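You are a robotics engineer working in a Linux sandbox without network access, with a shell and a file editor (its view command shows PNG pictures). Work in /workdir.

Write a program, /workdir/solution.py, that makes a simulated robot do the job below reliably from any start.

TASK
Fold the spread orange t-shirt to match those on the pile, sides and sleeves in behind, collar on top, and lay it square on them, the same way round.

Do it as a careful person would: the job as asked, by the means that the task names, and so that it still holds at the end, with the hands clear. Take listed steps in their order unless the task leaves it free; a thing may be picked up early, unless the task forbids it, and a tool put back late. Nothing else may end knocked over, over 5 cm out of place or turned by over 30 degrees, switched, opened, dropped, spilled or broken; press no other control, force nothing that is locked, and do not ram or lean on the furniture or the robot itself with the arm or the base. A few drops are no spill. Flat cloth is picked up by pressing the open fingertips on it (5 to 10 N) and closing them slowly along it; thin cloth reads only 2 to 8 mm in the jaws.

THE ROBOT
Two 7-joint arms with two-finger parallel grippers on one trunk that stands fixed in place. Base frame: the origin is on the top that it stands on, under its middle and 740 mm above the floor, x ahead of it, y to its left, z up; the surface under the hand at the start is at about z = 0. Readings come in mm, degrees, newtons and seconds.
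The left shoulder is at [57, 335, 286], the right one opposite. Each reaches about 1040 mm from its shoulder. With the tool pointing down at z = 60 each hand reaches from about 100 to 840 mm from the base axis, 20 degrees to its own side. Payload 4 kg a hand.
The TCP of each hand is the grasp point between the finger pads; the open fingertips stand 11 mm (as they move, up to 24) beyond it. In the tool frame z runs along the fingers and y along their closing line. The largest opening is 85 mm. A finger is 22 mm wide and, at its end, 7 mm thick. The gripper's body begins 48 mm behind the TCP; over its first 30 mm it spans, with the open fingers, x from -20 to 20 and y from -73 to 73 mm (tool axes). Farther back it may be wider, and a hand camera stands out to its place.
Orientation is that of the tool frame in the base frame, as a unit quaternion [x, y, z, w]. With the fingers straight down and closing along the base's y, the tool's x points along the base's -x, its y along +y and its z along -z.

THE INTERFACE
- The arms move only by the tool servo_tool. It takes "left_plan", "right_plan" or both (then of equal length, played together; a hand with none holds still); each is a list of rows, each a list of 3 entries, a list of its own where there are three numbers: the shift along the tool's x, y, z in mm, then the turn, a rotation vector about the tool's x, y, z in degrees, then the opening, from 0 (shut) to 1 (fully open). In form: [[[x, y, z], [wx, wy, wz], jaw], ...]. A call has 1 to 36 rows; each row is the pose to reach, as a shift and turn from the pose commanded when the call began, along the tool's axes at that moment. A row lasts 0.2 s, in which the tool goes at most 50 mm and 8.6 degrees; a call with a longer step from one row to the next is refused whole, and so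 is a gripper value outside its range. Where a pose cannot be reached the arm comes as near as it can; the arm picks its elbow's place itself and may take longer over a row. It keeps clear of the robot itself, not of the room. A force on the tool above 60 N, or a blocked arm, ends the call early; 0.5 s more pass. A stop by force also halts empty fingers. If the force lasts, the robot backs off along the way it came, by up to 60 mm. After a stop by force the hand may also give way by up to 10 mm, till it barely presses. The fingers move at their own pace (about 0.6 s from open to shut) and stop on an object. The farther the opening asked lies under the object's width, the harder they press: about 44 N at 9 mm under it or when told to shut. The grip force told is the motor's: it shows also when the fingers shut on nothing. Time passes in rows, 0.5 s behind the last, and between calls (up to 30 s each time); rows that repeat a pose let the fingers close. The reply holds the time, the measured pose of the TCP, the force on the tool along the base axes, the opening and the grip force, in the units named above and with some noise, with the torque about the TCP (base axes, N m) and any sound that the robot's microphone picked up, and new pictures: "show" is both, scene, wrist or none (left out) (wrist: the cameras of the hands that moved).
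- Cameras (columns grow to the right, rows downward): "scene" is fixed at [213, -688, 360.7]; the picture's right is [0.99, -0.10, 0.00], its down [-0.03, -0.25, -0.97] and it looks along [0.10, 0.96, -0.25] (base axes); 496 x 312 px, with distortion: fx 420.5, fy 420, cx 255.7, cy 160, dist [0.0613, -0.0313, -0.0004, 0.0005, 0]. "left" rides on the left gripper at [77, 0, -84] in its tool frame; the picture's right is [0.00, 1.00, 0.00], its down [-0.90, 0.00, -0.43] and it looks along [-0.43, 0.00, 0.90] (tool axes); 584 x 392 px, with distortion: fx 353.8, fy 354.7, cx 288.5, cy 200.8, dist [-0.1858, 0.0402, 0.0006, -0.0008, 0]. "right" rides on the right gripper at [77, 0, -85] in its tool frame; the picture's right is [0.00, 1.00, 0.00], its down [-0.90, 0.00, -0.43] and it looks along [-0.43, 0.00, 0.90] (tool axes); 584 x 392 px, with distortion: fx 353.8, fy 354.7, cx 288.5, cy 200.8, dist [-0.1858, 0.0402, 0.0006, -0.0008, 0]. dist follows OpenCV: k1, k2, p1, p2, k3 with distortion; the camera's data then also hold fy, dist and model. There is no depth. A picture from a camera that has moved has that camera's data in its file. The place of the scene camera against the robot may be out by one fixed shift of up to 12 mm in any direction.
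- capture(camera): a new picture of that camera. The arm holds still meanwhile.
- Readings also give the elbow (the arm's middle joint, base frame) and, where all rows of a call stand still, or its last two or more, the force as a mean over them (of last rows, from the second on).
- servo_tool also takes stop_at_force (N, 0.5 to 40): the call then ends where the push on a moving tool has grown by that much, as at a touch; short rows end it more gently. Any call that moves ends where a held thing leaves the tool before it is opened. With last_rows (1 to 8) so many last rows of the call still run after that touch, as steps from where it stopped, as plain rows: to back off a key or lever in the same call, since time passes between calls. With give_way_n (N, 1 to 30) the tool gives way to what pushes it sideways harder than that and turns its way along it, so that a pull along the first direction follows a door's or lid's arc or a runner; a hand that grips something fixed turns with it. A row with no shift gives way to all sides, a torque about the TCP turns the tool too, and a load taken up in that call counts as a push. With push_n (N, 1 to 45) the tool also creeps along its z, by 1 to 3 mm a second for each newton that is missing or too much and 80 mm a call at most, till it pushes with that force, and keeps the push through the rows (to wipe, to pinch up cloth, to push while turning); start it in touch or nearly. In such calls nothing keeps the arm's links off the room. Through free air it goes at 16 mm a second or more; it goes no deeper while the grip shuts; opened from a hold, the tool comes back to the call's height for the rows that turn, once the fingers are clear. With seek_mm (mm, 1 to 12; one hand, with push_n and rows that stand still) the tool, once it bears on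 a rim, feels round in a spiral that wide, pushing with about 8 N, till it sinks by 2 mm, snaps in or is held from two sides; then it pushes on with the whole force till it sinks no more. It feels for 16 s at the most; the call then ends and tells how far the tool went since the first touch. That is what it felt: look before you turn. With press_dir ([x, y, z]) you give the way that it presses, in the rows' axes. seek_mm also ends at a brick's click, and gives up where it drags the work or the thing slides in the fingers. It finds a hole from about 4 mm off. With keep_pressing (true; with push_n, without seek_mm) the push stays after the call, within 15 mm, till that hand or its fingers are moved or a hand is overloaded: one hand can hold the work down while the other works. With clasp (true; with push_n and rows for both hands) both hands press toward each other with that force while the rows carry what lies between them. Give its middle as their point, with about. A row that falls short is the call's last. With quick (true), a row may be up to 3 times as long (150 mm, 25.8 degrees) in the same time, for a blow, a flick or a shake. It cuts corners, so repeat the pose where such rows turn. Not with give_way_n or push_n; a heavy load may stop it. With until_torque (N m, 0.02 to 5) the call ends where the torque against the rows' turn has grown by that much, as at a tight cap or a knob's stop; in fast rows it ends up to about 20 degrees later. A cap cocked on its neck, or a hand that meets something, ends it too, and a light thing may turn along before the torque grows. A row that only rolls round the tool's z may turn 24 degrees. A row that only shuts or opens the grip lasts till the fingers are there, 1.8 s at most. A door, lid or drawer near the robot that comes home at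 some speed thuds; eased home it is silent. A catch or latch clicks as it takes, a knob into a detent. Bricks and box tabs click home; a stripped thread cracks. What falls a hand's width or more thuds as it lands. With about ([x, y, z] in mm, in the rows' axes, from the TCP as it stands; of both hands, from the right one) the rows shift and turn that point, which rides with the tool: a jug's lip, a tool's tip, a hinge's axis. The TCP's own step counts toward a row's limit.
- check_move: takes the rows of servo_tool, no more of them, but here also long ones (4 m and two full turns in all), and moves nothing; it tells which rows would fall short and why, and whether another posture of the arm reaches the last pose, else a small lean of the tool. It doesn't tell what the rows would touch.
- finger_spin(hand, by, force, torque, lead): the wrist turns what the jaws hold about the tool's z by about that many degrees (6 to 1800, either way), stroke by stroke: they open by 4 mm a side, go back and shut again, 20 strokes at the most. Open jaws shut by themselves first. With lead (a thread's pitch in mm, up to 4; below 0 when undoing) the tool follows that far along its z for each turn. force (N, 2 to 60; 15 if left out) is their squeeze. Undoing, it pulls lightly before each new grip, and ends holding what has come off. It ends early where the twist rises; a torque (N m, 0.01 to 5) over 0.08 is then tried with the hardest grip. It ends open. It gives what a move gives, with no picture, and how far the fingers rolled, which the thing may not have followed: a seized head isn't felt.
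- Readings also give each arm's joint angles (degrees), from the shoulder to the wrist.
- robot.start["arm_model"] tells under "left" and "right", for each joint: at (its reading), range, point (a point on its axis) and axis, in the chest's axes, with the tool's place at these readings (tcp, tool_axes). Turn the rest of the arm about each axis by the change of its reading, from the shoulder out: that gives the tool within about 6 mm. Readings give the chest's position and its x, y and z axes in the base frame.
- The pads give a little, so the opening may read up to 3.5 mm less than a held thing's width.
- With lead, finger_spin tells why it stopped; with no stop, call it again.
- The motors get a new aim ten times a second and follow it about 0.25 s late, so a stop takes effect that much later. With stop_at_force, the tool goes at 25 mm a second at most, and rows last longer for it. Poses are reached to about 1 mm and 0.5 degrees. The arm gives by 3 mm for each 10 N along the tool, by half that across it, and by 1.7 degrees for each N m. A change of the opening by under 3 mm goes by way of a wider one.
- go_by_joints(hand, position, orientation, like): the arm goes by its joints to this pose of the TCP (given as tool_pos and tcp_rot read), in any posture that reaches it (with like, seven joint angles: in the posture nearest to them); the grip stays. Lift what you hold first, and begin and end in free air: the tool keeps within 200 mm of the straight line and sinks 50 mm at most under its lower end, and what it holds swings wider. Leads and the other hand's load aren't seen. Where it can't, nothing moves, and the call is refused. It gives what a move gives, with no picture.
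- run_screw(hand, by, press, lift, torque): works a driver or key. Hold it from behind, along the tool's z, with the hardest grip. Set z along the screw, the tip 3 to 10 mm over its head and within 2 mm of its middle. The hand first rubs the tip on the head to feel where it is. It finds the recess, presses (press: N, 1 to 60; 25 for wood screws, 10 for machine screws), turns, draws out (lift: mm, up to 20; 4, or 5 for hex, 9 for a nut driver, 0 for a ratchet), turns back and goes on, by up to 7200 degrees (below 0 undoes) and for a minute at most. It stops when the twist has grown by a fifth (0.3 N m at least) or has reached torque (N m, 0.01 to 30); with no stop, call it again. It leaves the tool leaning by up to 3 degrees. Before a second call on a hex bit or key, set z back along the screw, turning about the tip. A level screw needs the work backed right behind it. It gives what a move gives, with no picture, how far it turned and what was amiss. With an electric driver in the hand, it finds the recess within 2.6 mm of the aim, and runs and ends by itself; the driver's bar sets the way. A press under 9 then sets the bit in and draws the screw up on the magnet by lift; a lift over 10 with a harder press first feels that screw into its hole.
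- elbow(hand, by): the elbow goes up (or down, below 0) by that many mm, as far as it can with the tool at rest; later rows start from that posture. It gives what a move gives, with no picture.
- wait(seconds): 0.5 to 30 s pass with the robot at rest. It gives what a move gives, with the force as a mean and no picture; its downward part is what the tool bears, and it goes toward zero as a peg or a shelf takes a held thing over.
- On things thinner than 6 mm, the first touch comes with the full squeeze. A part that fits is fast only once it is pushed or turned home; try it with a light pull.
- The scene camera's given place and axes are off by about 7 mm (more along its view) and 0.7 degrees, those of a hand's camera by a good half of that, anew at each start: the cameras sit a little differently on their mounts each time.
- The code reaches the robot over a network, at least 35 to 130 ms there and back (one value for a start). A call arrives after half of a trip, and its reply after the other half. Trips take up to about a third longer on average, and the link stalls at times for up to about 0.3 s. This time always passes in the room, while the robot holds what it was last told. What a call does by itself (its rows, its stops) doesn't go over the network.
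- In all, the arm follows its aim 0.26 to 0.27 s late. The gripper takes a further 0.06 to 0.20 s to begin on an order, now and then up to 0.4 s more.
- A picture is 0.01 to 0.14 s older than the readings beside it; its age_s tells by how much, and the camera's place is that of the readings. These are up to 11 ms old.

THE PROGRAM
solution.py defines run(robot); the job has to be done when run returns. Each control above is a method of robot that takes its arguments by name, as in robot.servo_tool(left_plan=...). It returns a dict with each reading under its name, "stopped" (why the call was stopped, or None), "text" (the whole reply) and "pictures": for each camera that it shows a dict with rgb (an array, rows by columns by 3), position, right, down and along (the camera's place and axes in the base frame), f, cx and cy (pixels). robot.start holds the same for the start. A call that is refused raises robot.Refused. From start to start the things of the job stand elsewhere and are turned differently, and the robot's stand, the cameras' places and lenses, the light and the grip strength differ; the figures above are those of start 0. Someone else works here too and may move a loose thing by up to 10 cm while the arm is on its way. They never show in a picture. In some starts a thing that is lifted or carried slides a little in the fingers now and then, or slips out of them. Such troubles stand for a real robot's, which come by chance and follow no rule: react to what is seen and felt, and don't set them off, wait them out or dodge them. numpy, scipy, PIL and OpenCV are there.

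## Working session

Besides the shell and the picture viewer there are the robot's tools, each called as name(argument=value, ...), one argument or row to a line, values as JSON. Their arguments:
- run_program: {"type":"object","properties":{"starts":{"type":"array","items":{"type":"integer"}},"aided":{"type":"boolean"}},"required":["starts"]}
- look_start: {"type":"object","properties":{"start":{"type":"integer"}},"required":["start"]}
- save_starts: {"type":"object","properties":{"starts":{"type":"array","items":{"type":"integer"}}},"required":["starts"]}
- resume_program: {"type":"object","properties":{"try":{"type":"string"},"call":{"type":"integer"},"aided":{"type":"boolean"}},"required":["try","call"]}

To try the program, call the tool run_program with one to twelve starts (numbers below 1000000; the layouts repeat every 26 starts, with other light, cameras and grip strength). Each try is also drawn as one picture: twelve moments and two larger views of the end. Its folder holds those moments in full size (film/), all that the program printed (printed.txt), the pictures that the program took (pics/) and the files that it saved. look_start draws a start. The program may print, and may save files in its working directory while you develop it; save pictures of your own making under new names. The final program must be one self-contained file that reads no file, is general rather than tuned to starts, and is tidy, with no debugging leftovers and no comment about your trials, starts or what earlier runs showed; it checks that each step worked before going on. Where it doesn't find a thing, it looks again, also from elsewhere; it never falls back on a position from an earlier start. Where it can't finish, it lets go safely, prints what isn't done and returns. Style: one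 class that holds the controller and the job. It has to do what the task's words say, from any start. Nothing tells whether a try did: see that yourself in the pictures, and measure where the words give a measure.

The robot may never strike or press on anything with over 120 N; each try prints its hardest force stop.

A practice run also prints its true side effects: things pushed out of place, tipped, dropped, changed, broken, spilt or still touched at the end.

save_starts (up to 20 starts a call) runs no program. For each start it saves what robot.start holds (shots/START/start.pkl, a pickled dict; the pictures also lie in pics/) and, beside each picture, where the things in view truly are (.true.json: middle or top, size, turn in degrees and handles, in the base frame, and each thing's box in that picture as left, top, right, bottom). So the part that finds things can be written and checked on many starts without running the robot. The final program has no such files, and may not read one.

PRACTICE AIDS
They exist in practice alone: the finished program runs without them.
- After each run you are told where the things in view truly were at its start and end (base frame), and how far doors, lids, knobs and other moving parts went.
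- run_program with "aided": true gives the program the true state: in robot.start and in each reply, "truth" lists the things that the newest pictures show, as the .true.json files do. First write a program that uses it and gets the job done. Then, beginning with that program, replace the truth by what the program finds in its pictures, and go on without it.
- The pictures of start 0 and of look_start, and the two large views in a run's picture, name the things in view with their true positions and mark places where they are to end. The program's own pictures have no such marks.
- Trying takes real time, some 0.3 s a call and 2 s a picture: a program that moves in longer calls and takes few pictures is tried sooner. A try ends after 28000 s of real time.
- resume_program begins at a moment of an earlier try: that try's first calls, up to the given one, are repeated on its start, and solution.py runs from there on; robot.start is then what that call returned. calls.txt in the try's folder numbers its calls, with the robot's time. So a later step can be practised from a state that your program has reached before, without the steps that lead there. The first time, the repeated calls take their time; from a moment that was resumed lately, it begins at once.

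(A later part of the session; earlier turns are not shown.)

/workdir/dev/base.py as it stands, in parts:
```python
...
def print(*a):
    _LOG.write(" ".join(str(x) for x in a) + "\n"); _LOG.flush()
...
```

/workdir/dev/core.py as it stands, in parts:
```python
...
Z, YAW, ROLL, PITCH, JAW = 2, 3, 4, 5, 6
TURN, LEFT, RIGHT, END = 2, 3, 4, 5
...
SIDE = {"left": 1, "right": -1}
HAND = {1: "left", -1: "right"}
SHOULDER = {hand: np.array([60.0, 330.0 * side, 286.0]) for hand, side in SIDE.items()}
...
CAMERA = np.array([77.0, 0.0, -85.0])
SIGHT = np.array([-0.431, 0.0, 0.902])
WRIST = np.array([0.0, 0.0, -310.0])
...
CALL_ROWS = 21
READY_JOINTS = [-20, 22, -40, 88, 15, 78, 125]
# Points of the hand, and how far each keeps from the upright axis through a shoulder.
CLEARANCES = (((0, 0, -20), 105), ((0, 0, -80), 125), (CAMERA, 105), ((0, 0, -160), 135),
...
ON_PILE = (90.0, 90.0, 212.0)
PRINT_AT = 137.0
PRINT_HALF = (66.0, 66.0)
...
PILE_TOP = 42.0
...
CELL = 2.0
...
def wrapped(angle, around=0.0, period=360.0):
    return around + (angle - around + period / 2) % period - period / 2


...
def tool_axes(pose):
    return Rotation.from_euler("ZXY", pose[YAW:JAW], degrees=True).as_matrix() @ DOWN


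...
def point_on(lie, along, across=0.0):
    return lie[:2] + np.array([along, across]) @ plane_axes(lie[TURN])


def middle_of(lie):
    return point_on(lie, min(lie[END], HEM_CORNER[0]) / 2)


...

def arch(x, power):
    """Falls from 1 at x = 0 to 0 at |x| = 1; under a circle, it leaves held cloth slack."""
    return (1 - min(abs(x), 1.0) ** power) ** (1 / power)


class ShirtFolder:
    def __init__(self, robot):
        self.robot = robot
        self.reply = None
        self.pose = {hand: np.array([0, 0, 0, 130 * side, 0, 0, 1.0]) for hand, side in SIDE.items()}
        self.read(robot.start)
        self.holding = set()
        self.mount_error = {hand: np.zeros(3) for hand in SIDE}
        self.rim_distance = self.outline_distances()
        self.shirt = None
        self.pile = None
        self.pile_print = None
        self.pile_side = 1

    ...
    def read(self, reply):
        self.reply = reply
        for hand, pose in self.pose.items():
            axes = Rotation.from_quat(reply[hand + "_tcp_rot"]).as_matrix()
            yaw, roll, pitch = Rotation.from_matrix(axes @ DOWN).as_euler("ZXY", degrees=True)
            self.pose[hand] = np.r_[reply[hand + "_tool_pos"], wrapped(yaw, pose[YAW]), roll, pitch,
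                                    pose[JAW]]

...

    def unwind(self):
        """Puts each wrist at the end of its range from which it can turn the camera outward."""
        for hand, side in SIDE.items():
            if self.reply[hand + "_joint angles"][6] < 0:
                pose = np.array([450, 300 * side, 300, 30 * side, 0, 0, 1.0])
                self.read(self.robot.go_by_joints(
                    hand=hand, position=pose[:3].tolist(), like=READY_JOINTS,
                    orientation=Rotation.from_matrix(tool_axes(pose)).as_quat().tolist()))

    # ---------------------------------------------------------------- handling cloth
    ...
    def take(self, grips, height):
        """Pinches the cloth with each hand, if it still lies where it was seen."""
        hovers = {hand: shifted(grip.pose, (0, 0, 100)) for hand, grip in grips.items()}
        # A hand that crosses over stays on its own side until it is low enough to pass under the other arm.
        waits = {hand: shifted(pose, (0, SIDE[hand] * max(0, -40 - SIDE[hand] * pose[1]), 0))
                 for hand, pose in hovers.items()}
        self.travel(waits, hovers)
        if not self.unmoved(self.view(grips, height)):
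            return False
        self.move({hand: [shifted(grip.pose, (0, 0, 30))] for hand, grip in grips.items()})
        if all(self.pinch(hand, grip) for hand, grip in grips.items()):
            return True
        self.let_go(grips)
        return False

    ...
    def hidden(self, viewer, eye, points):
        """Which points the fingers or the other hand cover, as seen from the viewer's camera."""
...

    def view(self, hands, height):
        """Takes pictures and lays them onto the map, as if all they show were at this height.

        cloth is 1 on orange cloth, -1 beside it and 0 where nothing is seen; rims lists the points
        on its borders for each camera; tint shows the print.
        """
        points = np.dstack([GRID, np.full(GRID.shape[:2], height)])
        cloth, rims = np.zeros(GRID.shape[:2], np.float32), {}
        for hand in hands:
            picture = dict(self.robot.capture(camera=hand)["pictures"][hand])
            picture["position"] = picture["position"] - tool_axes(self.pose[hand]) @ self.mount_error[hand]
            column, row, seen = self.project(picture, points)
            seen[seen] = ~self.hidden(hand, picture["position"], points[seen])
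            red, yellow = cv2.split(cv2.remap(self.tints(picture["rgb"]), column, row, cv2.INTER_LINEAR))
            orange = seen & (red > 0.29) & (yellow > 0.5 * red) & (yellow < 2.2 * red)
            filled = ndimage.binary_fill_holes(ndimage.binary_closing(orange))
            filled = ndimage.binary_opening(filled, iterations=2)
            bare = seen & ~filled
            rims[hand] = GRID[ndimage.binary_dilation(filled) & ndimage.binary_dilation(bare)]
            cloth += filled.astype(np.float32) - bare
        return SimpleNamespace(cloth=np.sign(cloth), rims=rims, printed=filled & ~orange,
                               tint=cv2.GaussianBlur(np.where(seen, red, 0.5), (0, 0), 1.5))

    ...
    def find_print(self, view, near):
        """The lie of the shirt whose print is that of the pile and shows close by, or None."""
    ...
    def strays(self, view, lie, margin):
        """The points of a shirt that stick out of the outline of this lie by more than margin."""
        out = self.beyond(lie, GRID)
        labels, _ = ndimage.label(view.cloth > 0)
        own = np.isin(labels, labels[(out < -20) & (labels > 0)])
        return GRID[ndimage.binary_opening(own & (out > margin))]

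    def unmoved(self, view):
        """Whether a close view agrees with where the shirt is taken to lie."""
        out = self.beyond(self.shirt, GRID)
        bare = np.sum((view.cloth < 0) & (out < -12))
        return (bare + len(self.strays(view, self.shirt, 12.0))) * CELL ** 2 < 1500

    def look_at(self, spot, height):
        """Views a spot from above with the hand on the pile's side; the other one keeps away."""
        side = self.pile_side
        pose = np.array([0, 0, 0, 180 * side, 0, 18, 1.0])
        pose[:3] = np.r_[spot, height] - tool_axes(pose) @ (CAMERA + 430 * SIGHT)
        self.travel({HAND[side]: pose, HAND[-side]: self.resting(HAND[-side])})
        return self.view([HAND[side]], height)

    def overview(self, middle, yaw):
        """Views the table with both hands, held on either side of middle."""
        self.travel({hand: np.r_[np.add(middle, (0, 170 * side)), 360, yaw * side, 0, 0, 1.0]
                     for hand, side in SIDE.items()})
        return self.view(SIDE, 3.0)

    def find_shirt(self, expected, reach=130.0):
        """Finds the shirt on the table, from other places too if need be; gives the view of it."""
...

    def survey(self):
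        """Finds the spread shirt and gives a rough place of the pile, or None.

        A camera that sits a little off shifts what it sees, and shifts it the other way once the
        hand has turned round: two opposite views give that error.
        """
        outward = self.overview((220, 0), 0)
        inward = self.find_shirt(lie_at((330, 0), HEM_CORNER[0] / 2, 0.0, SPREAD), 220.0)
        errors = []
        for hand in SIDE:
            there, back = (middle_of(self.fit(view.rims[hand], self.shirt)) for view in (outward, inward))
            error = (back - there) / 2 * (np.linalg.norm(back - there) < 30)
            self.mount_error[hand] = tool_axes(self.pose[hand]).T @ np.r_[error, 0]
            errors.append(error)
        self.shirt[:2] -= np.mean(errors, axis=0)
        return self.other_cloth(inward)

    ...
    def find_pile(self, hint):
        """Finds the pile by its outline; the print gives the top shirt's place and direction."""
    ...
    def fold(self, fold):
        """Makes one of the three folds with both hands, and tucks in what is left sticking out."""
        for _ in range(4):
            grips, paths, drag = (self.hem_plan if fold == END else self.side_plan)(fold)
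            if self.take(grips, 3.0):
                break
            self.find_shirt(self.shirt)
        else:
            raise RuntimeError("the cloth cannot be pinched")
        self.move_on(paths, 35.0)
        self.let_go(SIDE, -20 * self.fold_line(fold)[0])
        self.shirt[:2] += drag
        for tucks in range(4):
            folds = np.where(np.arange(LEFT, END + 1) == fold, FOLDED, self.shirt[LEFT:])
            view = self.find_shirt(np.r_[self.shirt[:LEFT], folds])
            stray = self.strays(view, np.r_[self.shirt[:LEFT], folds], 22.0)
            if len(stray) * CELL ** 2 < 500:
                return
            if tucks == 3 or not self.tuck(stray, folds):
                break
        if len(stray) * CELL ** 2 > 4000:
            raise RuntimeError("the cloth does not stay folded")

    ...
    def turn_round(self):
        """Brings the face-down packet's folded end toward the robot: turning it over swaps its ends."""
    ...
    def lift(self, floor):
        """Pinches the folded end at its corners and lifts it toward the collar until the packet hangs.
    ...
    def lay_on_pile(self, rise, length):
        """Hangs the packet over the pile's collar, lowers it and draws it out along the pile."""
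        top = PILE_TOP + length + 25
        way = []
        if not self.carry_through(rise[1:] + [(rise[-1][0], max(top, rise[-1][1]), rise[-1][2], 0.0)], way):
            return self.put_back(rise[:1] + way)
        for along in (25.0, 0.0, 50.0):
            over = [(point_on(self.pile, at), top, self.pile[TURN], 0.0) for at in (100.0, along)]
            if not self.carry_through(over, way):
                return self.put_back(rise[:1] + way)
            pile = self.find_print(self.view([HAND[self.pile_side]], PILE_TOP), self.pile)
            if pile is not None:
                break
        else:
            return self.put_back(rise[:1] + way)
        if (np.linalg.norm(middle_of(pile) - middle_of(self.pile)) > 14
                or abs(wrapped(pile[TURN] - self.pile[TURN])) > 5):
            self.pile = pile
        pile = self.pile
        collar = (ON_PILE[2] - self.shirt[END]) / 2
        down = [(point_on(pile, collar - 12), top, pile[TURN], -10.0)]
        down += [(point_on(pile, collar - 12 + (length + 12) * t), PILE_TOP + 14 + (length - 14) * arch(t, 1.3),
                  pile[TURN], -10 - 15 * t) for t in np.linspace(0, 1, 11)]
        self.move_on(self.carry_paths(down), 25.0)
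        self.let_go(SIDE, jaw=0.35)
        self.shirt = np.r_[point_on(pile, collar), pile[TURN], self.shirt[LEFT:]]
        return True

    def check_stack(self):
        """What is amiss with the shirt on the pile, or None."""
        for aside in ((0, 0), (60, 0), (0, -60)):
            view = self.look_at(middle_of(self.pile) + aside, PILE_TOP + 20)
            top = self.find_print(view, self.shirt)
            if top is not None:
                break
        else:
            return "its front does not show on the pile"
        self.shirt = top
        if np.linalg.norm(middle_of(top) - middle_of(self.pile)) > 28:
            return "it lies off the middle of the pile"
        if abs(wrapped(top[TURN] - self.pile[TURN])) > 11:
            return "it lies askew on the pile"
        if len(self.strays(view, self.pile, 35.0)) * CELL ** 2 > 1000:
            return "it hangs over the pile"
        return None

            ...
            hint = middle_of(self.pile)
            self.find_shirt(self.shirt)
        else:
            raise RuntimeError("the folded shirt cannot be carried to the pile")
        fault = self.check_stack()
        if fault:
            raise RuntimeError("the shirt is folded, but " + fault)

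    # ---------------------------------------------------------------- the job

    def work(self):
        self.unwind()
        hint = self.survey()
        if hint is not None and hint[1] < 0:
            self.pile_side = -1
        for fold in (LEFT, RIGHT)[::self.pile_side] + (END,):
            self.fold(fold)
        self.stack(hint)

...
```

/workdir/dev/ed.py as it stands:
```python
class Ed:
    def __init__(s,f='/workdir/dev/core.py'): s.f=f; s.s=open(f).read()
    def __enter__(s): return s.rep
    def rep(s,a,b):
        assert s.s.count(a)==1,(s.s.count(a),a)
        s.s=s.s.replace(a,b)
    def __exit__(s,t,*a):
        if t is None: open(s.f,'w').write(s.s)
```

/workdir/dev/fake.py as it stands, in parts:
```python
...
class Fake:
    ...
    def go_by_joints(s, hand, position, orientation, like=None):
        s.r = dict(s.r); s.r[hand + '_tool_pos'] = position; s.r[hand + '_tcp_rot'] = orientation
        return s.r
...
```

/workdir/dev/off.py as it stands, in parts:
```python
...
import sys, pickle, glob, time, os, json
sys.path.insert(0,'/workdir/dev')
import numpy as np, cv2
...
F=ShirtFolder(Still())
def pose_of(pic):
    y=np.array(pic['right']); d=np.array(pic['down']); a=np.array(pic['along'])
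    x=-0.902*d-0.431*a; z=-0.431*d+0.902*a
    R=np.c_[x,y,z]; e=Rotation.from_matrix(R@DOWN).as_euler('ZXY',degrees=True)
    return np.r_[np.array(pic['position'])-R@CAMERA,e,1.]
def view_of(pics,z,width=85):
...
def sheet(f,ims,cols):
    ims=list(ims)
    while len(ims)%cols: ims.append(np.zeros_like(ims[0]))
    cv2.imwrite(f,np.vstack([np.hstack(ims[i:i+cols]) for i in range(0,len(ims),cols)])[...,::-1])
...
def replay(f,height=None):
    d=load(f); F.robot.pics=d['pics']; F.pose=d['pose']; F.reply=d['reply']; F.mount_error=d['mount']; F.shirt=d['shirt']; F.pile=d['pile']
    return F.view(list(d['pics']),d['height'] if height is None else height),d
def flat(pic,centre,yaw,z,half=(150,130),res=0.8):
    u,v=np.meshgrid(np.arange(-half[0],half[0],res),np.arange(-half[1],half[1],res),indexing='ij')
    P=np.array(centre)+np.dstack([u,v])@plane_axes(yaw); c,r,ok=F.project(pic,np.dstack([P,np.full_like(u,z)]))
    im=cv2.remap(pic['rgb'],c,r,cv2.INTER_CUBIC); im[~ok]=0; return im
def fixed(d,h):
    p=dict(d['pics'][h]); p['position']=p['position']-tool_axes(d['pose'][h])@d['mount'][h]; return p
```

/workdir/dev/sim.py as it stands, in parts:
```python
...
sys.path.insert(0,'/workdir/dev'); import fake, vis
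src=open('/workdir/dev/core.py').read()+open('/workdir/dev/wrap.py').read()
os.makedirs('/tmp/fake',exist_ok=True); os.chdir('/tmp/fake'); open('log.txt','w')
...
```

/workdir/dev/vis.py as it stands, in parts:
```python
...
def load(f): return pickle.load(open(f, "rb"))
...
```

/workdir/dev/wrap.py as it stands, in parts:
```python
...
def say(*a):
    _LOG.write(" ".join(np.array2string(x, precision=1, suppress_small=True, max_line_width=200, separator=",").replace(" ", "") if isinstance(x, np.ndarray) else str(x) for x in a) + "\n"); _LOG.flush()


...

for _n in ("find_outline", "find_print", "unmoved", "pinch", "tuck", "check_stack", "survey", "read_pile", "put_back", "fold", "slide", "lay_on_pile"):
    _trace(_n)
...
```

View /workdir/tmp/o.png

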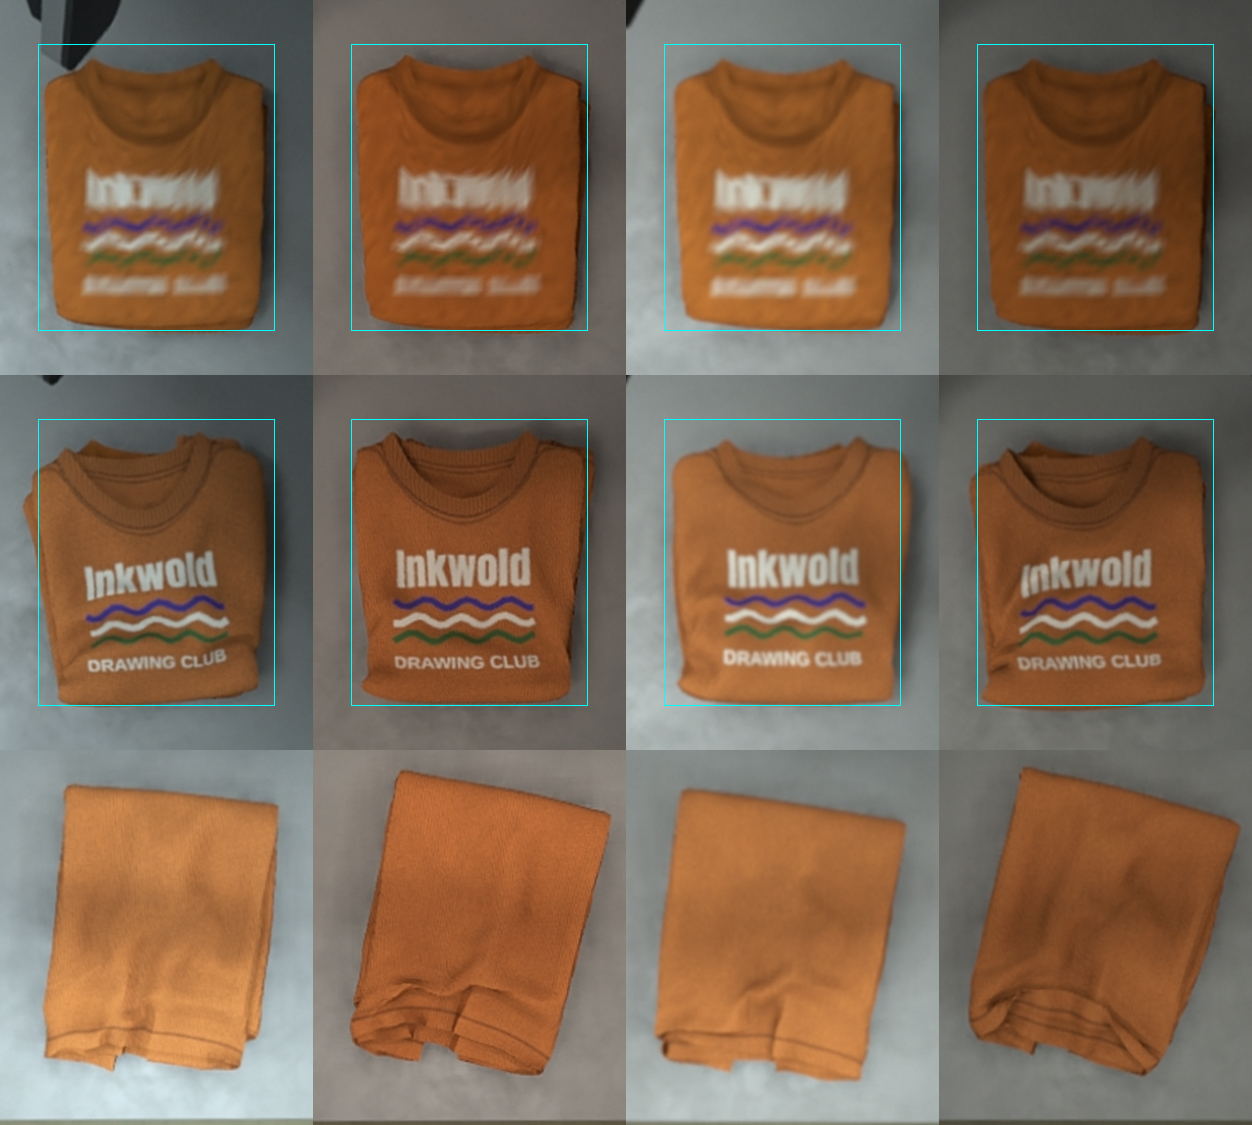

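```bash
cd /workdir; python3 - <<'E'
import re,glob
for n in (317,318,320,322):
    print('==',n)
    last={}
    for l in open(f'runs/012_start{n}/log.txt'):
        if l.startswith(('VIEW','SLIDE','LAY')):
            print(l.strip()[:28].ljust(28), last.get('l'), last.get('r'))
        m=re.match(r'\s+([lr]) (\[.*?\]) .* (\[.*\])',l)
        if m: last[m[1]]=m[3]
E
python3 - <<'E'
import pickle,glob,numpy as np
for f in sorted(glob.glob('/workdir/shots/*/start.pkl'),key=lambda s:int(s.split('/')[-2]))[:20]:
    s=pickle.load(open(f,'rb')); print(f.split('/')[-2],np.round(s['left_joint angles']),np.round(s['right_joint angles']),np.round(s['left_tool_pos']),np.round(s['right_tool_pos']))
print([j['range'] for j in s['arm_model']['left']['joints']] if isinstance(s['arm_model']['left'],dict) and 'joints' in s['arm_model']['left'] else s['arm_model']['left'])
E
```

```text
== 317
VIEW 1 t=2.5 real=7 ['left', [-71,18,-132,106,13,87,116] [1,-14,-32,106,-7,86,148]
VIEW 2 t=9.0 real=17 ['left' [-120,-37,-98,73,-37,100,14] [7,20,-21,73,7,88,-27]
VIEW 3 t=18.5 real=32 ['left [-124,-40,-106,118,-46,59,18] [41,82,-100,78,67,88,-127]
VIEW 4 t=54.4 real=610 ['lef [-129,-26,-125,73,-21,91,1] [-5,24,-41,73,15,89,-34]
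VIEW 5 t=59.0 real=617 ['rig [-99,-49,-130,86,-60,71,-68] [16,50,-38,74,32,67,-33]
VIEW 6 t=86.5 real=869 ['lef [-126,-28,-117,73,-25,93,4] [-2,22,-35,73,13,88,-32]
VIEW 7 t=92.5 real=876 ['lef [-152,-25,-143,124,-57,44,116] [3,60,-61,75,33,61,57]
VIEW 8 t=125.7 real=1156 ['l [-99,-4,-140,100,10,63,-45] [-53,22,-72,92,20,82,29]
VIEW 9 t=129.4 real=1160 ['l [-113,52,-128,103,45,92,-11] [-53,21,-72,91,20,83,30]
SLIDE -> [571.5,20.2,180.1,8 [14,52,-40,92,39,52,-103] [-53,21,-72,91,20,83,30]
VIEW 10 t=150.1 real=1373 [' [9,27,-57,81,40,76,-68] [-53,21,-72,92,20,82,30]
VIEW 11 t=154.4 real=1379 [' [15,24,-34,117,27,41,-150] [-10,28,-54,130,36,12,16]
VIEW 12 t=189.6 real=1944 [' [-58,-10,7,120,1,70,-58] [44,66,-79,45,43,66,36]
LAY_ON_PILE -> True          [-45,37,3,86,5,82,-76] [44,80,-78,33,48,54,62]
VIEW 13 t=202.6 real=2065 [' [-38,-14,16,107,-11,76,55] [-56,26,-79,92,26,83,25]
== 318
VIEW 1 t=17.5 real=23 ['left [-22,-19,-44,106,-13,88,160] [3,-14,-30,106,-7,86,149]
VIEW 2 t=24.1 real=35 ['left [-120,-41,-88,72,-43,104,18] [9,20,-20,73,7,88,-28]
VIEW 3 t=32.2 real=48 ['left [-128,-52,-102,105,-54,71,28] [40,78,-93,67,64,86,-124]
VIEW 4 t=37.5 real=57 ['left [-126,-27,-119,73,-24,92,3] [-19,44,-92,72,46,104,-61]
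VIEW 5 t=42.5 real=65 ['left [-137,-39,-124,105,-38,58,16] [42,65,-67,68,40,72,-112]
VIEW 6 t=76.0 real=614 ['lef [-133,-23,-133,74,-17,90,-3] [-8,25,-46,73,17,89,-36]
VIEW 7 t=80.5 real=621 ['rig [-106,-45,-141,85,-52,69,-62] [12,52,-41,71,33,68,-39]
VIEW 8 t=112.2 real=983 ['le [-130,-26,-127,73,-20,91,-1] [-5,23,-41,73,15,89,-34]
VIEW 9 t=117.4 real=990 ['le [-153,-33,-142,108,-53,55,117] [-1,61,-63,74,37,60,49]
VIEW 10 t=150.6 real=1308 [' [-72,-32,-81,97,-29,71,-7] [-56,24,-78,91,24,84,26]
VIEW 11 t=154.3 real=1312 [' [-54,-7,2,106,-16,72,60] [-54,24,-77,91,24,84,26]
SLIDE -> [573.2,9.3,174.6,86 [46,44,12,94,-12,43,-66] [-54,24,-77,91,24,84,26]
VIEW 12 t=175.8 real=1531 [' [52,18,11,83,9,66,-45] [-55,24,-77,91,24,83,26]
VIEW 13 t=179.8 real=1537 [' [55,20,23,119,-10,37,-104] [0,25,-49,130,44,13,-5]
VIEW 14 t=209.9 real=1952 [' [-10,-2,55,112,2,69,-14] [73,44,4,62,133,-44,-157]
LAY_ON_PILE -> True          [2,39,43,94,-6,74,-37] [55,53,-4,68,127,-39,-131]
VIEW 15 t=223.5 real=2069 [' [27,-33,45,108,18,79,15] [24,9,31,94,175,-79,-123]
== 320
VIEW 1 t=2.2 real=5 ['left', [2,-14,-31,106,-7,86,148] [109,-21,42,108,14,88,110]
VIEW 2 t=8.6 real=16 ['left' [6,20,-23,73,8,88,-28] [64,32,78,76,-31,96,9]
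VIEW 3 t=13.2 real=25 ['left [14,32,-17,102,12,48,-50] [103,52,69,97,-64,86,-33]
VIEW 4 t=44.3 real=583 ['lef [12,20,-13,73,4,88,-24] [60,26,65,76,-24,92,2]
VIEW 5 t=51.6 real=593 ['rig [84,58,50,63,-63,79,-78] [50,44,51,91,-37,63,25]
VIEW 6 t=82.0 real=878 ['lef [57,24,57,75,-20,91,-2] [41,20,31,75,-10,88,-12]
VIEW 7 t=87.2 real=885 ['lef [34,30,18,110,-47,39,94] [14,38,-3,91,-26,53,104]
VIEW 8 t=119.6 real=1188 ['l [103,28,72,86,-17,70,-33] [3,8,6,93,-1,78,52]
VIEW 9 t=123.0 real=1192 ['l [142,14,153,109,-10,66,13] [3,8,6,93,-1,78,53]
SLIDE -> [569.5,6.7,178.2,91 [73,60,64,94,-59,66,-36] [3,8,6,93,-1,78,53]
VIEW 10 t=146.3 real=1440 [' [90,34,79,82,-29,73,-15] [3,8,6,93,0,79,52]
VIEW 11 t=150.5 real=1446 [' [91,50,88,118,-57,66,-61] [9,20,-26,132,-41,12,90]
VIEW 12 t=176.3 real=1848 [' [85,34,130,122,-26,82,-54] [18,34,-44,88,-14,42,65]
LAY_ON_PILE -> True          [22,54,67,83,-37,99,-60] [28,74,-36,23,-11,88,60]
VIEW 13 t=188.5 real=1957 [' [84,-24,50,106,29,76,-38] [-16,9,-16,93,2,78,49]
== 322
VIEW 1 t=2.5 real=6 ['left', [-73,17,-133,106,13,86,118] [-7,-16,-36,106,-9,87,152]
VIEW 2 t=8.9 real=18 ['left' [-120,-35,-100,72,-35,99,12] [2,22,-30,73,10,88,-30]
VIEW 3 t=16.3 real=31 ['left [-124,-48,-110,102,-49,68,28] [37,76,-89,72,62,79,-137]
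VIEW 4 t=47.1 real=566 ['lef [-134,-23,-136,73,-16,90,-4] [-8,24,-46,74,17,88,-35]
VIEW 5 t=51.7 real=573 ['rig [-100,-43,-147,87,-47,66,-61] [4,41,-38,92,29,58,-50]
VIEW 6 t=79.0 real=796 ['lef [-130,-26,-127,72,-20,92,0] [-3,22,-37,74,13,88,-32]
VIEW 7 t=83.7 real=802 ['lef [-153,-33,-155,105,-47,52,114] [-12,50,-60,97,32,44,38]
VIEW 8 t=116.4 real=1230 ['l [-75,-38,-82,93,-35,75,-7] [-53,22,-73,91,22,83,29]
VIEW 9 t=120.2 real=1234 ['l [-57,-8,-2,106,-16,72,59] [-54,22,-74,92,21,82,29]
VIEW 10 t=121.8 real=1237 [' [-61,-15,0,111,-16,76,64] [-54,22,-73,92,21,83,29]
SLIDE -> [570.2,9.,174.3,89. [44,44,11,93,-11,44,-75] [-54,22,-73,92,21,83,29]
VIEW 11 t=143.7 real=1460 [' [50,18,8,83,11,66,-46] [-55,22,-75,92,22,82,28]
VIEW 12 t=147.6 real=1466 [' [52,21,19,118,-8,37,-104] [9,22,-42,131,48,14,-14]
VIEW 13 t=176.0 real=1909 [' [-11,-3,53,113,3,69,-14] [75,44,8,65,125,-45,-155]
LAY_ON_PILE -> True          [3,36,41,98,-3,71,-39] [60,49,3,75,119,-36,-127]
VIEW 14 t=189.5 real=2037 [' [27,-36,41,109,19,80,12] [31,8,39,95,175,-78,-122]
0 [-32.  24. -59.  87.  21.  81. 152.] [-13.  17. -47.  91.  13.  77. 145.] [469. 274. 315.] [ 422. -182.  313.]
1 [-12.  34. -50.  84.  26.  75. 140.] [-22.  29. -58.  82.  24.  82. 145.] [511. 184. 248.] [ 493. -229.  306.]
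2 [  9.  18. -25.  82.   8.  82. 146.] [-26.  32. -66.  83.  29.  84. 141.] [440. 135. 334.] [ 491. -233.  306.]
3 [ 13.  24. -27.  84.  11.  74. 138.] [  14.   38.   52.   77.  -30.   79. -143.] [451.  90. 278.] [ 568. -451.  241.]
4 [ 11.  25. -29.  88.  13.  70. 138.] [  27.   35.   53.   81.  -28.   77. -154.] [449.  98. 253.] [ 559. -354.  246.]
5 [-51.  38. -89.  95.  38.  85. 138.] [ 12.  24. -29.  81.  12.  78. 138.] [440. 318. 292.] [451. -90. 298.]
6 [  19.   27.   49.   87.  -21.   76. -148.] [ 38.  16.  -6.  81.   2.  82. 136.] [508. 429. 268.] [374. -38. 340.]
7 [-43.  28. -74.  90.  28.  83. 147.] [  5.  24. -35.  88.  14.  73. 138.] [455. 297. 313.] [ 445. -116.  274.]
8 [ 21.  38. -22.  57.  13.  88. 141.] [-41.  36. -82.  88.  35.  87. 138.] [542.  45. 301.] [ 465. -281.  311.]
9 [-24.  36. -69.  82.  33.  85. 136.] [ -8.  19. -44.  88.  13.  78. 142.] [499. 216. 297.] [ 430. -162.  313.]
10 [-47.  30. -93.  99.  30.  83. 130.] [ 11.  24. -30.  85.  12.  74. 138.] [388. 247. 309.] [449. -98. 273.]
11 [ -4.  17. -37.  88.  10.  78. 146.] [-35.  32. -76.  83.  31.  89. 141.] [428. 167. 318.] [ 476. -263.  331.]
12 [ -3.  18. -37.  90.  11.  75. 144.] [-45.  36. -86.  89.  36.  88. 139.] [431. 160. 297.] [ 456. -296.  315.]
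27 [-10.  27. -38.  88.  17.  71. 150.] [-26.  31. -60.  88.  27.  77. 143.] [499. 215. 250.] [ 488. -240.  273.]
53 [  7.  20. -30.  84.  10.  78. 142.] [-34.  36. -77.  86.  36.  85. 136.] [442. 126. 308.] [ 480. -254.  297.]
79 [-13.  32. -48.  86.  24.  72. 142.] [-27.  27. -54.  93.  23.  71. 149.] [506. 197. 242.] [ 477. -261.  254.]
105 [  6.  21. -30.  92.  11.  70. 142.] [-38.  39. -81.  91.  39.  84. 134.] [440. 134. 262.] [ 473. -268.  277.]
131 [  8.  23. -32.  84.  12.  76. 139.] [-27.  27. -53.  94.  23.  71. 149.] [448. 105. 287.] [ 476. -262.  250.]
157 [ -5.  16. -37.  90.  10.  77. 147.] [-33.  23. -70. 100.  22.  73. 138.] [426. 174. 312.] [ 405. -217.  276.]
183 [ -4.  34. -42.  81.  23.  74. 140.] [-31.  34. -74.  83.  33.  86. 138.] [520. 156. 240.] [ 485. -246.  311.]
{'at': [-4.22, 34.31, -42.48, 81.06, 23.37, 73.6, 140.13], 'range': [[-175.0, 175.0], [-126.0, 126.0], [-175.0, 175.0], [2.0, 145.0], [-175.0, 175.0], [-117.0, 117.0], [-175.0, 175.0]], 'point': [[60.0, 330.0, -128.3], [59.6, 335.4, 0.0], [177.4, 350.4, 173.8], [292.5, 354.2, 350.0], [442.8, 221.2, 293.6], [520.7, 155.9, 263.7], [520.6, 155.8, 96.2]], 'axis': [[0.0, 0.0, -1.0], [-0.0736, 0.9973, 0.0], [0.5622, 0.0415, 0.826], [0.502, 0.7766, -0.3807], [0.7366, -0.6146, -0.2823], [0.6406, 0.7679, -0.0001], [0.0, -0.0001, -1.0]], 'slides': [False, False, False, False, False, False, False], 'tcp': [520.6, 155.8, -45.8], 'tool_axes': [[-1.0, -0.0005, 0.0], [-0.0005, 1.0, -0.0001], [0.0, -0.0001, -1.0]]}
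```

```bash
cd /workdir; cat > /tmp/e.py <<'E'
import sys; sys.path.insert(0,'/workdir/dev')
from ed import Ed
with Ed() as rep:
    rep("((4, 6, 16), (6, 22, 19), (14, 44, 28))]","((4, 6, 16), (6, 22, 19), (14, 44, 28), (28, 62, 30))]")
E
python3 /tmp/e.py; cat > tmp/a.py <<'E'
import sys; sys.path.insert(0,'/workdir/dev')
from off import *
ims=[]
for n,k,h in((312,3,'left'),(312,3,'right'),(319,3,'left'),(319,3,'right'),(317,2,'left'),(317,7,'left'),(317,11,'left'),(317,11,'right'),(317,12,'left')):
    v,d=replay(f'runs/012_start{n}/v{k:02d}.pkl')
    p=d['pics'][h]; c,r=np.meshgrid(np.arange(584.),np.arange(392.))
    und=cv2.undistortPoints(np.dstack([c,r]).reshape(-1,1,2),np.array([[p['f'],0,p['cx']],[0,p['fy'],p['cy']],[0,0,1]]),np.array(p['dist'])).reshape(392,584,2)
    P=np.array(p['position'])+300*(np.array(p['along'])+und[...,:1]*np.array(p['right'])+und[...,1:]*np.array(p['down']))
    m=F.hidden(h,np.array(p['position']),P); im=p['rgb'].copy(); im[m^ndimage.binary_erosion(m,iterations=2)]=(0,255,0)
    ims.append(cv2.resize(im,None,fx=.72,fy=.72))
sheet('tmp/o.png',ims,3)
E
python3 tmp/a.py
```

```text
(no output)
```

View /workdir/tmp/o.png

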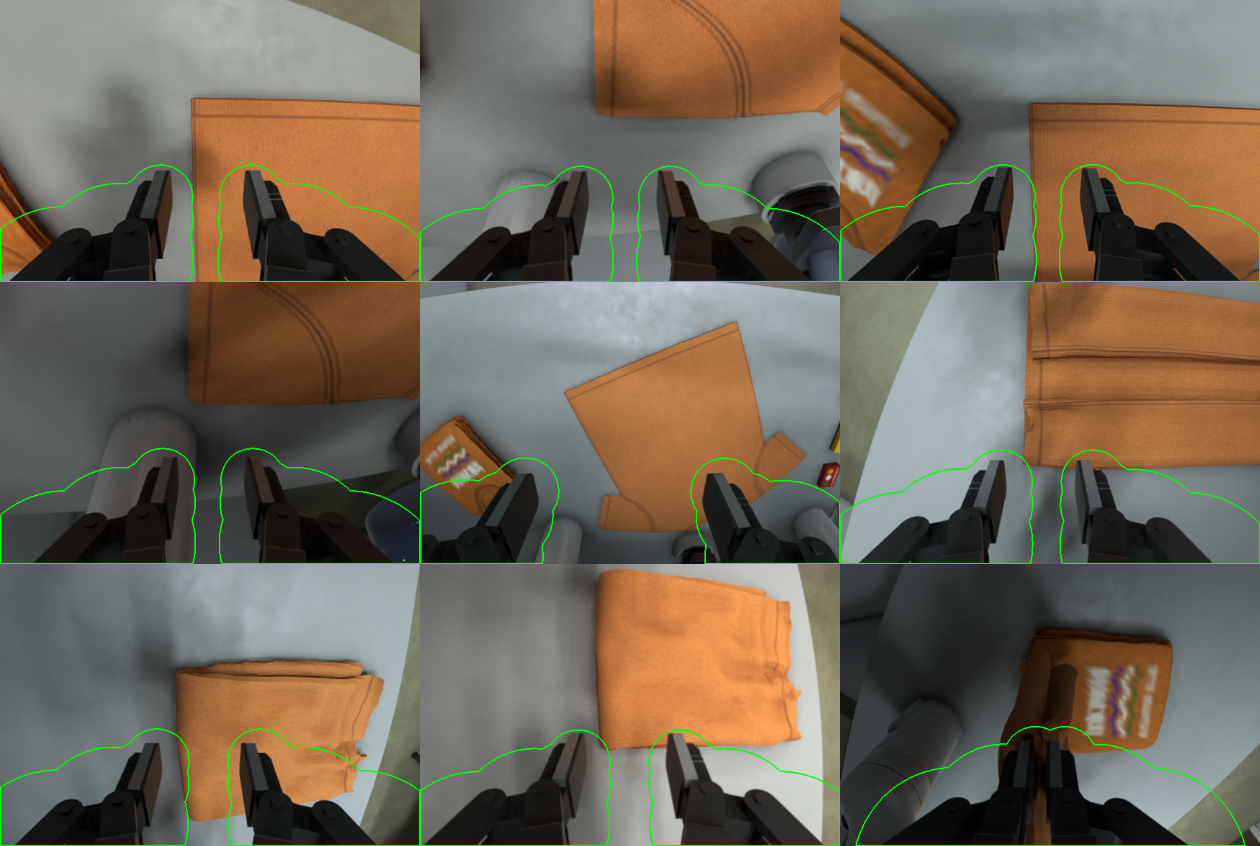

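```bash
cd /workdir; cat > tmp/a.py <<'E'
import sys; sys.path.insert(0,'/workdir/dev')
from off import *
A=[];B=[];C=[]
for n,ks in ((317,(4,6,8)),(318,(6,8,10)),(320,(4,6,8)),(322,(4,6,8))):
    d=load(f'runs/012_start{n}/v{ks[1]:02d}.pkl'); s=d['shirt']
    A.append(flat(fixed(d,'left'),point_on(s,215),s[2],5,half=(250,125),res=0.8))
    d=load(f'runs/012_start{n}/v{ks[2]:02d}.pkl'); s=d['shirt']
    B.append(flat(fixed(d,'left'),point_on(s,110),s[2],12,half=(150,125),res=0.8))
cv2.imwrite('tmp/o.png',np.vstack([np.hstack(A),np.hstack(B)])[...,::-1])
E
python3 tmp/a.py
```

```text
(no output)
```

View /workdir/tmp/o.png

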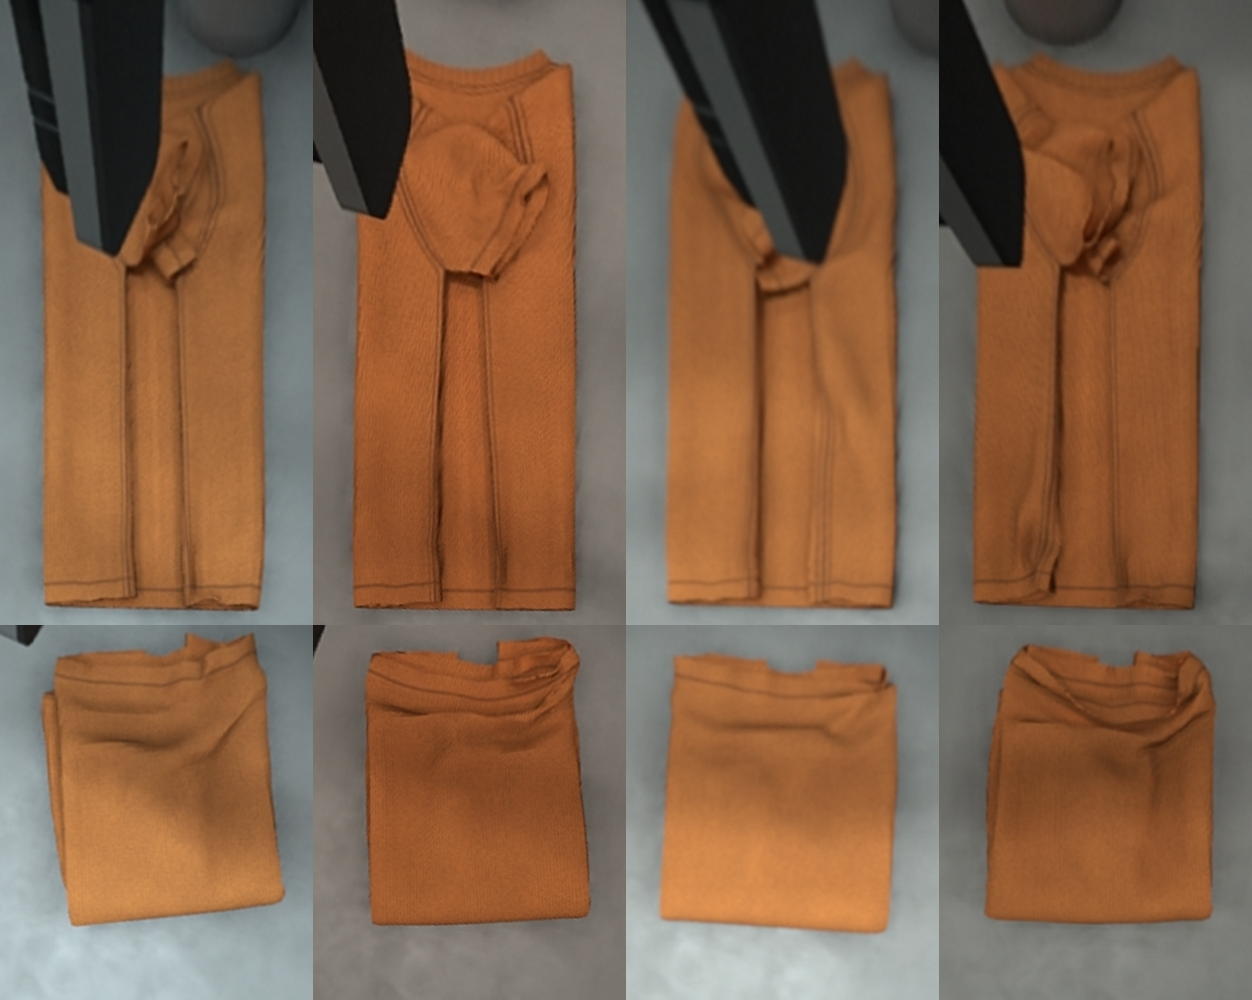

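```bash
cd /workdir; cp dev/core.py dev/core_012.py; cat > /tmp/e.py <<'E'
import sys; sys.path.insert(0,'/workdir/dev')
from ed import Ed
with Ed() as rep:
    rep("READY_JOINTS = [-20, 22, -40, 88, 15, 78, 125]\n","")
    rep("PRINT_AT = 137.0","PRINT_AT = 138.0")
    rep('''    def unwind(self):
        """Puts each wrist at the end of its range from which it can turn the camera outward."""
        for hand, side in SIDE.items():
            if self.reply[hand + "_joint angles"][6] < 0:
                pose = np.array([450, 300 * side, 300, 30 * side, 0, 0, 1.0])
                self.read(self.robot.go_by_joints(
                    hand=hand, position=pose[:3].tolist(), like=READY_JOINTS,
                    orientation=Rotation.from_matrix(tool_axes(pose)).as_quat().tolist()))
''','''    def straighten(self):
        """Gives each raised, empty arm its usual posture again: elbow up, wrist clear of its stops."""
        for hand, side in SIDE.items():
            joints = self.reply[hand + "_joint angles"]
            yaw = side * self.pose[hand][YAW]
            wound = abs(joints[6] - (180 - yaw)) > 150
            if joints[1] > 0 and -60 < joints[2] < 25 and joints[5] > 0 and not wound:
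                continue
            yaw = np.clip(yaw, 30, 200)
            pose = np.array([450, 280 * side, 310, yaw * side, 0, 0, self.pose[hand][JAW]])
            try:
                reply = self.robot.go_by_joints(
                    hand=hand, position=pose[:3].tolist(), like=[-8, 20, -20, 85, 8, 78, float(165 - yaw)],
                    orientation=Rotation.from_matrix(tool_axes(pose)).as_quat().tolist())
            except self.robot.Refused:
                continue
            self.pose[hand] = pose
            self.read(reply)
''')
    rep("        self.unwind()\n","        self.straighten()\n")
    rep('''        """Pinches the cloth with each hand, if it still lies where it was seen."""
''','''        """Pinches the cloth with each hand, if it still lies where it was seen."""
        self.straighten()
''')
    rep('''        if not self.unmoved(self.view(grips, height)):
            return False
''','''        seen_twice, self.seen_twice = self.seen_twice, False
        if not seen_twice and not self.unmoved(self.view(grips, height)):
            return False
''')
    rep("        self.shirt = None\n","        self.shirt = None\n        self.seen_twice = False\n")
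    rep('''        pose = np.array([0, 0, 0, 180 * side, 0, 18, 1.0])
        pose[:3] = np.r_[spot, height] - tool_axes(pose) @ (CAMERA + 430 * SIGHT)
''','''        for yaw, pitch in ((180, 18), (180, 8), (60, 25), (180, -5)):
            pose = np.array([0, 0, 0, yaw * side, 0, pitch, 1.0])
            pose[:3] = np.r_[spot, height] - tool_axes(pose) @ (CAMERA + 430 * SIGHT)
            wrist = pose[:3] + tool_axes(pose) @ WRIST
            if np.linalg.norm((wrist - SHOULDER[HAND[side]])[:2]) > 345:
                break
''')
    rep('''    def overview(self, middle, yaw):''','''    def overview(self, middle, yaw, pitch=0):''')
    rep("360, yaw * side, 0, 0, 1.0]","360, yaw * side, 0, pitch, 1.0]")
    rep("self.overview((220, 0), 0)","self.overview((320, 0), 0, 20)")
    rep('''    def survey(self):''','''    def find_shirt_again(self):
        """Looks whether the shirt has moved since it was last seen."""
        before = self.shirt
        self.find_shirt(before)
        self.seen_twice = self.alike(self.shirt, before, 6, 2)

    def survey(self):''')
    rep('''                break
            self.find_shirt(self.shirt)
        else:
            raise RuntimeError("the cloth cannot be pinched")''','''                break
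            self.find_shirt_again()
        else:
            raise RuntimeError("the cloth cannot be pinched")''')
    rep('''        if (np.linalg.norm(middle_of(pile) - middle_of(self.pile)) > 14
                or abs(wrapped(pile[TURN] - self.pile[TURN])) > 5):
''','''        if not alike(pile, self.pile, 14, 5):
''')
    rep("self.alike(","alike(")
    rep('''def arch(x, power):''','''def alike(lie, other, shift, turn):
    return (np.linalg.norm(middle_of(lie) - middle_of(other)) < shift
            and abs(wrapped(lie[TURN] - other[TURN])) < turn)


def arch(x, power):''')
    rep("collar = (ON_PILE[2] - self.shirt[END]) / 2\n","collar = (ON_PILE[2] - self.shirt[END]) / 2 - 5\n")
    rep("self.shirt = np.r_[point_on(pile, collar), pile[TURN], self.shirt[LEFT:]]","self.shirt = pile.copy()")
    a=open('/workdir/dev/core.py').read()
    old=a[a.index("    def check_stack(self):"):a.index("    # ---------------------------------------------------------------- the job")]
    rep(old,'''    def carry_over(self, floor):
        """Takes the packet from a surface at this height and lays it on the pile; tells if it did."""
        taken = self.lift(floor)
        return bool(taken and self.lay_on_pile(*taken))

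    def lies_square(self):
        """Looks at the shirt on the pile, and tells whether it is in line with it."""
        for aside in ((0, 0), (60, 0), (0, -60)):
            view = self.look_at(middle_of(self.pile) + aside, PILE_TOP + 20)
            top = self.find_print(view, self.shirt)
            if top is not None:
                self.shirt = top
                hanging = len(self.strays(view, self.pile, 35.0)) * CELL ** 2
                return alike(top, self.pile, 24, 10) and hanging < 1000
        raise RuntimeError("the shirt is folded, but its front does not show on the pile")

    def stack(self, hint):
        for _ in range(4):
            self.find_pile(hint)
            self.turn_round()
            if self.carry_over(0.0):
                break
            hint = middle_of(self.pile)
            self.find_shirt_again()
        else:
            raise RuntimeError("the folded shirt cannot be carried to the pile")
        for tries_left in (2, 1, 0):
            if self.lies_square():
                return
            if tries_left:
                self.seen_twice = True
                self.carry_over(PILE_TOP)
        raise RuntimeError("the shirt is folded, but it does not lie square on the pile")

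''')
E
python3 /tmp/e.py; sed -i 's/"check_stack"/"lies_square"/' dev/wrap.py; sed -i 's/check_stack/lies_square/g' dev/sim.py dev/clear.py
python3 - <<'E'
import re
s=open('/workdir/dev/wrap.py').read()
s=s.replace('''    def view(self, hands, height):''','''    def straighten(self):
        t = self.reply["t"]; before = [np.round(self.reply[h + "_joint angles"]).astype(int) for h in SIDE]
        super().straighten()
        if self.reply["t"] != t:
            say("STRAIGHTEN", round(self.reply["t"] - t, 1), *before, "->", *[np.round(self.reply[h + "_joint angles"]).astype(int) for h in SIDE])

    def view(self, hands, height):''')
open('/workdir/dev/wrap.py','w').write(s)
E
python3 dev/clear.py 0 1 2 3 4 5 6 7 8 9 10 11 12 -1
```

```text
0 fold3 67  [370,658] r26 p20 | fold4 17 hand/fore [333,657] r26 p20 | fold5 7 cam/cam [274,691] r8 p22 | find 187  [425,566] r0 p25 | lift 68  [285,516] r6 p38 | lay_ 67  [323,712] r26 p44 | lies 109  [380,711] r26 p40
1 fold3 41 fore/hand [349,665] r26 p20 | fold4 40 hand/fore [351,661] r26 p20 | fold5 11 cam/cam [277,644] r6 p22 | find 168  [426,575] r0 p25 | lift 32 hand/cam [289,575] r6 p22 | lay_ 30 upper/finger [300,647] r46 p40 | lies 91  [358,525] r26 p40
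2 fold3 59  [311,683] r26 p20 | fold4 38 hand/fore [359,637] r26 p20 | fold5 11 cam/cam [272,651] r8 p22 | find 146  [432,575] r0 p25 | lift 32 hand/cam [289,575] r6 p22 | lay_ 29 upper/finger [301,647] r40 p42 | lies 91  [361,525] r26 p40
3 fold3 45  [287,698] r26 p20 | fold4 51  [378,635] r26 p20 | fold5 11 cam/cam [274,681] r10 p22 | find 126  [437,582] r0 p25 | lift 50  [289,558] r6 p30 | lay_ 61  [319,686] r26 p40 | lies 91  [381,686] r26 p40
4 fold3 49  [293,681] r26 p20 | fold4 49  [361,621] r26 p20 | fold5 11 cam/cam [273,665] r8 p22 | find 146  [433,568] r0 p25 | lift 45  [289,558] r6 p28 | lay_ 37 upper/finger [313,630] r26 p40 | lies 91  [367,571] r26 p40
5 fold3 40 col/finger [359,591] r26 p22 | fold4 17 hand/fore [275,677] r22 p20 | fold5 11 cam/cam [277,710] r26 p22 | find 197  [394,575] r0 p25 | lift 73  [286,516] r6 p40 | lay_ 61  [324,712] r26 p44 | lies 128  [371,703] r26 p44
6 fold3 61  [402,613] r26 p20 | fold4 22 hand/fore [284,705] r26 p20 | fold5 11 cam/cam [272,711] r18 p22 | find 197  [403,567] r0 p25 | lift 45  [288,516] r6 p28 | lay_ 31 upper/hand [312,666] r44 p40 | lies 91  [364,618] r26 p40
7 fold3 41 col/finger [385,597] r26 p20 | fold4 25 hand/fore [275,688] r22 p20 | fold5 11 cam/cam [279,710] r20 p24 | find 197  [403,585] r0 p25 | lift 40 hand/cam [292,516] r6 p26 | lay_ 55  [309,633] r26 p40 | lies 91  [409,594] r26 p40
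8 fold3 76  [315,652] r26 p20 | fold4 31 hand/fore [329,634] r26 p20 | fold5 6 cam/cam [276,683] r6 p22 | find 162  [449,564] r0 p25 | lift 50  [289,564] r6 p30 | lay_ 61  [321,716] r26 p40 | lies 92  [399,716] r26 p40
9 fold3 61  [369,591] r26 p20 | fold4 29 hand/fore [275,672] r26 p20 | fold5 11 cam/cam [271,709] r16 p22 | find 197  [422,587] r0 p25 | lift 73  [286,516] r6 p40 | lay_ 68  [324,711] r26 p44 | lies 129  [476,703] r26 p40
10 fold3 57  [328,595] r26 p20 | fold4 55  [289,650] r26 p20 | fold5 8 cam/cam [272,659] r8 p22 | find 197  [411,563] r0 p25 | lift 45  [288,516] r8 p28 | lay_ 30 upper/hand [310,697] r44 p40 | lies 91  [358,590] r24 p40
11 fold3 60  [315,682] r26 p20 | fold4 36 hand/fore [358,638] r26 p20 | fold5 11 cam/cam [273,655] r8 p22 | find 148  [430,566] r0 p25 | lift 54  [286,558] r6 p32 | lay_ 63  [318,640] r26 p40 | lies 91  [484,640] r26 p40
12 fold3 70  [310,653] r26 p20 | fold4 37 hand/fore [328,621] r26 p20 | fold5 6 cam/cam [274,671] r6 p22 | find 166  [424,558] r0 p25 | lift 54  [285,558] r6 p32 | lay_ 35 upper/finger [318,661] r26 p40 | lies 91  [344,661] r26 p40
-1 fold4 41 hand/fore [349,665] r26 p20 | fold3 40 fore/hand [351,661] r26 p20 | fold5 11 cam/cam [277,644] r6 p22 | find 168  [427,575] r0 p25 | lift 32 cam/hand [289,575] r6 p22 | lay_ 29 finger/upper [300,647] r44 p40 | lies 91  [357,524] r26 p40
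```

```bash
cd /workdir; cat dev/core.py dev/wrap.py > solution.py
```

```text
(no output)
```

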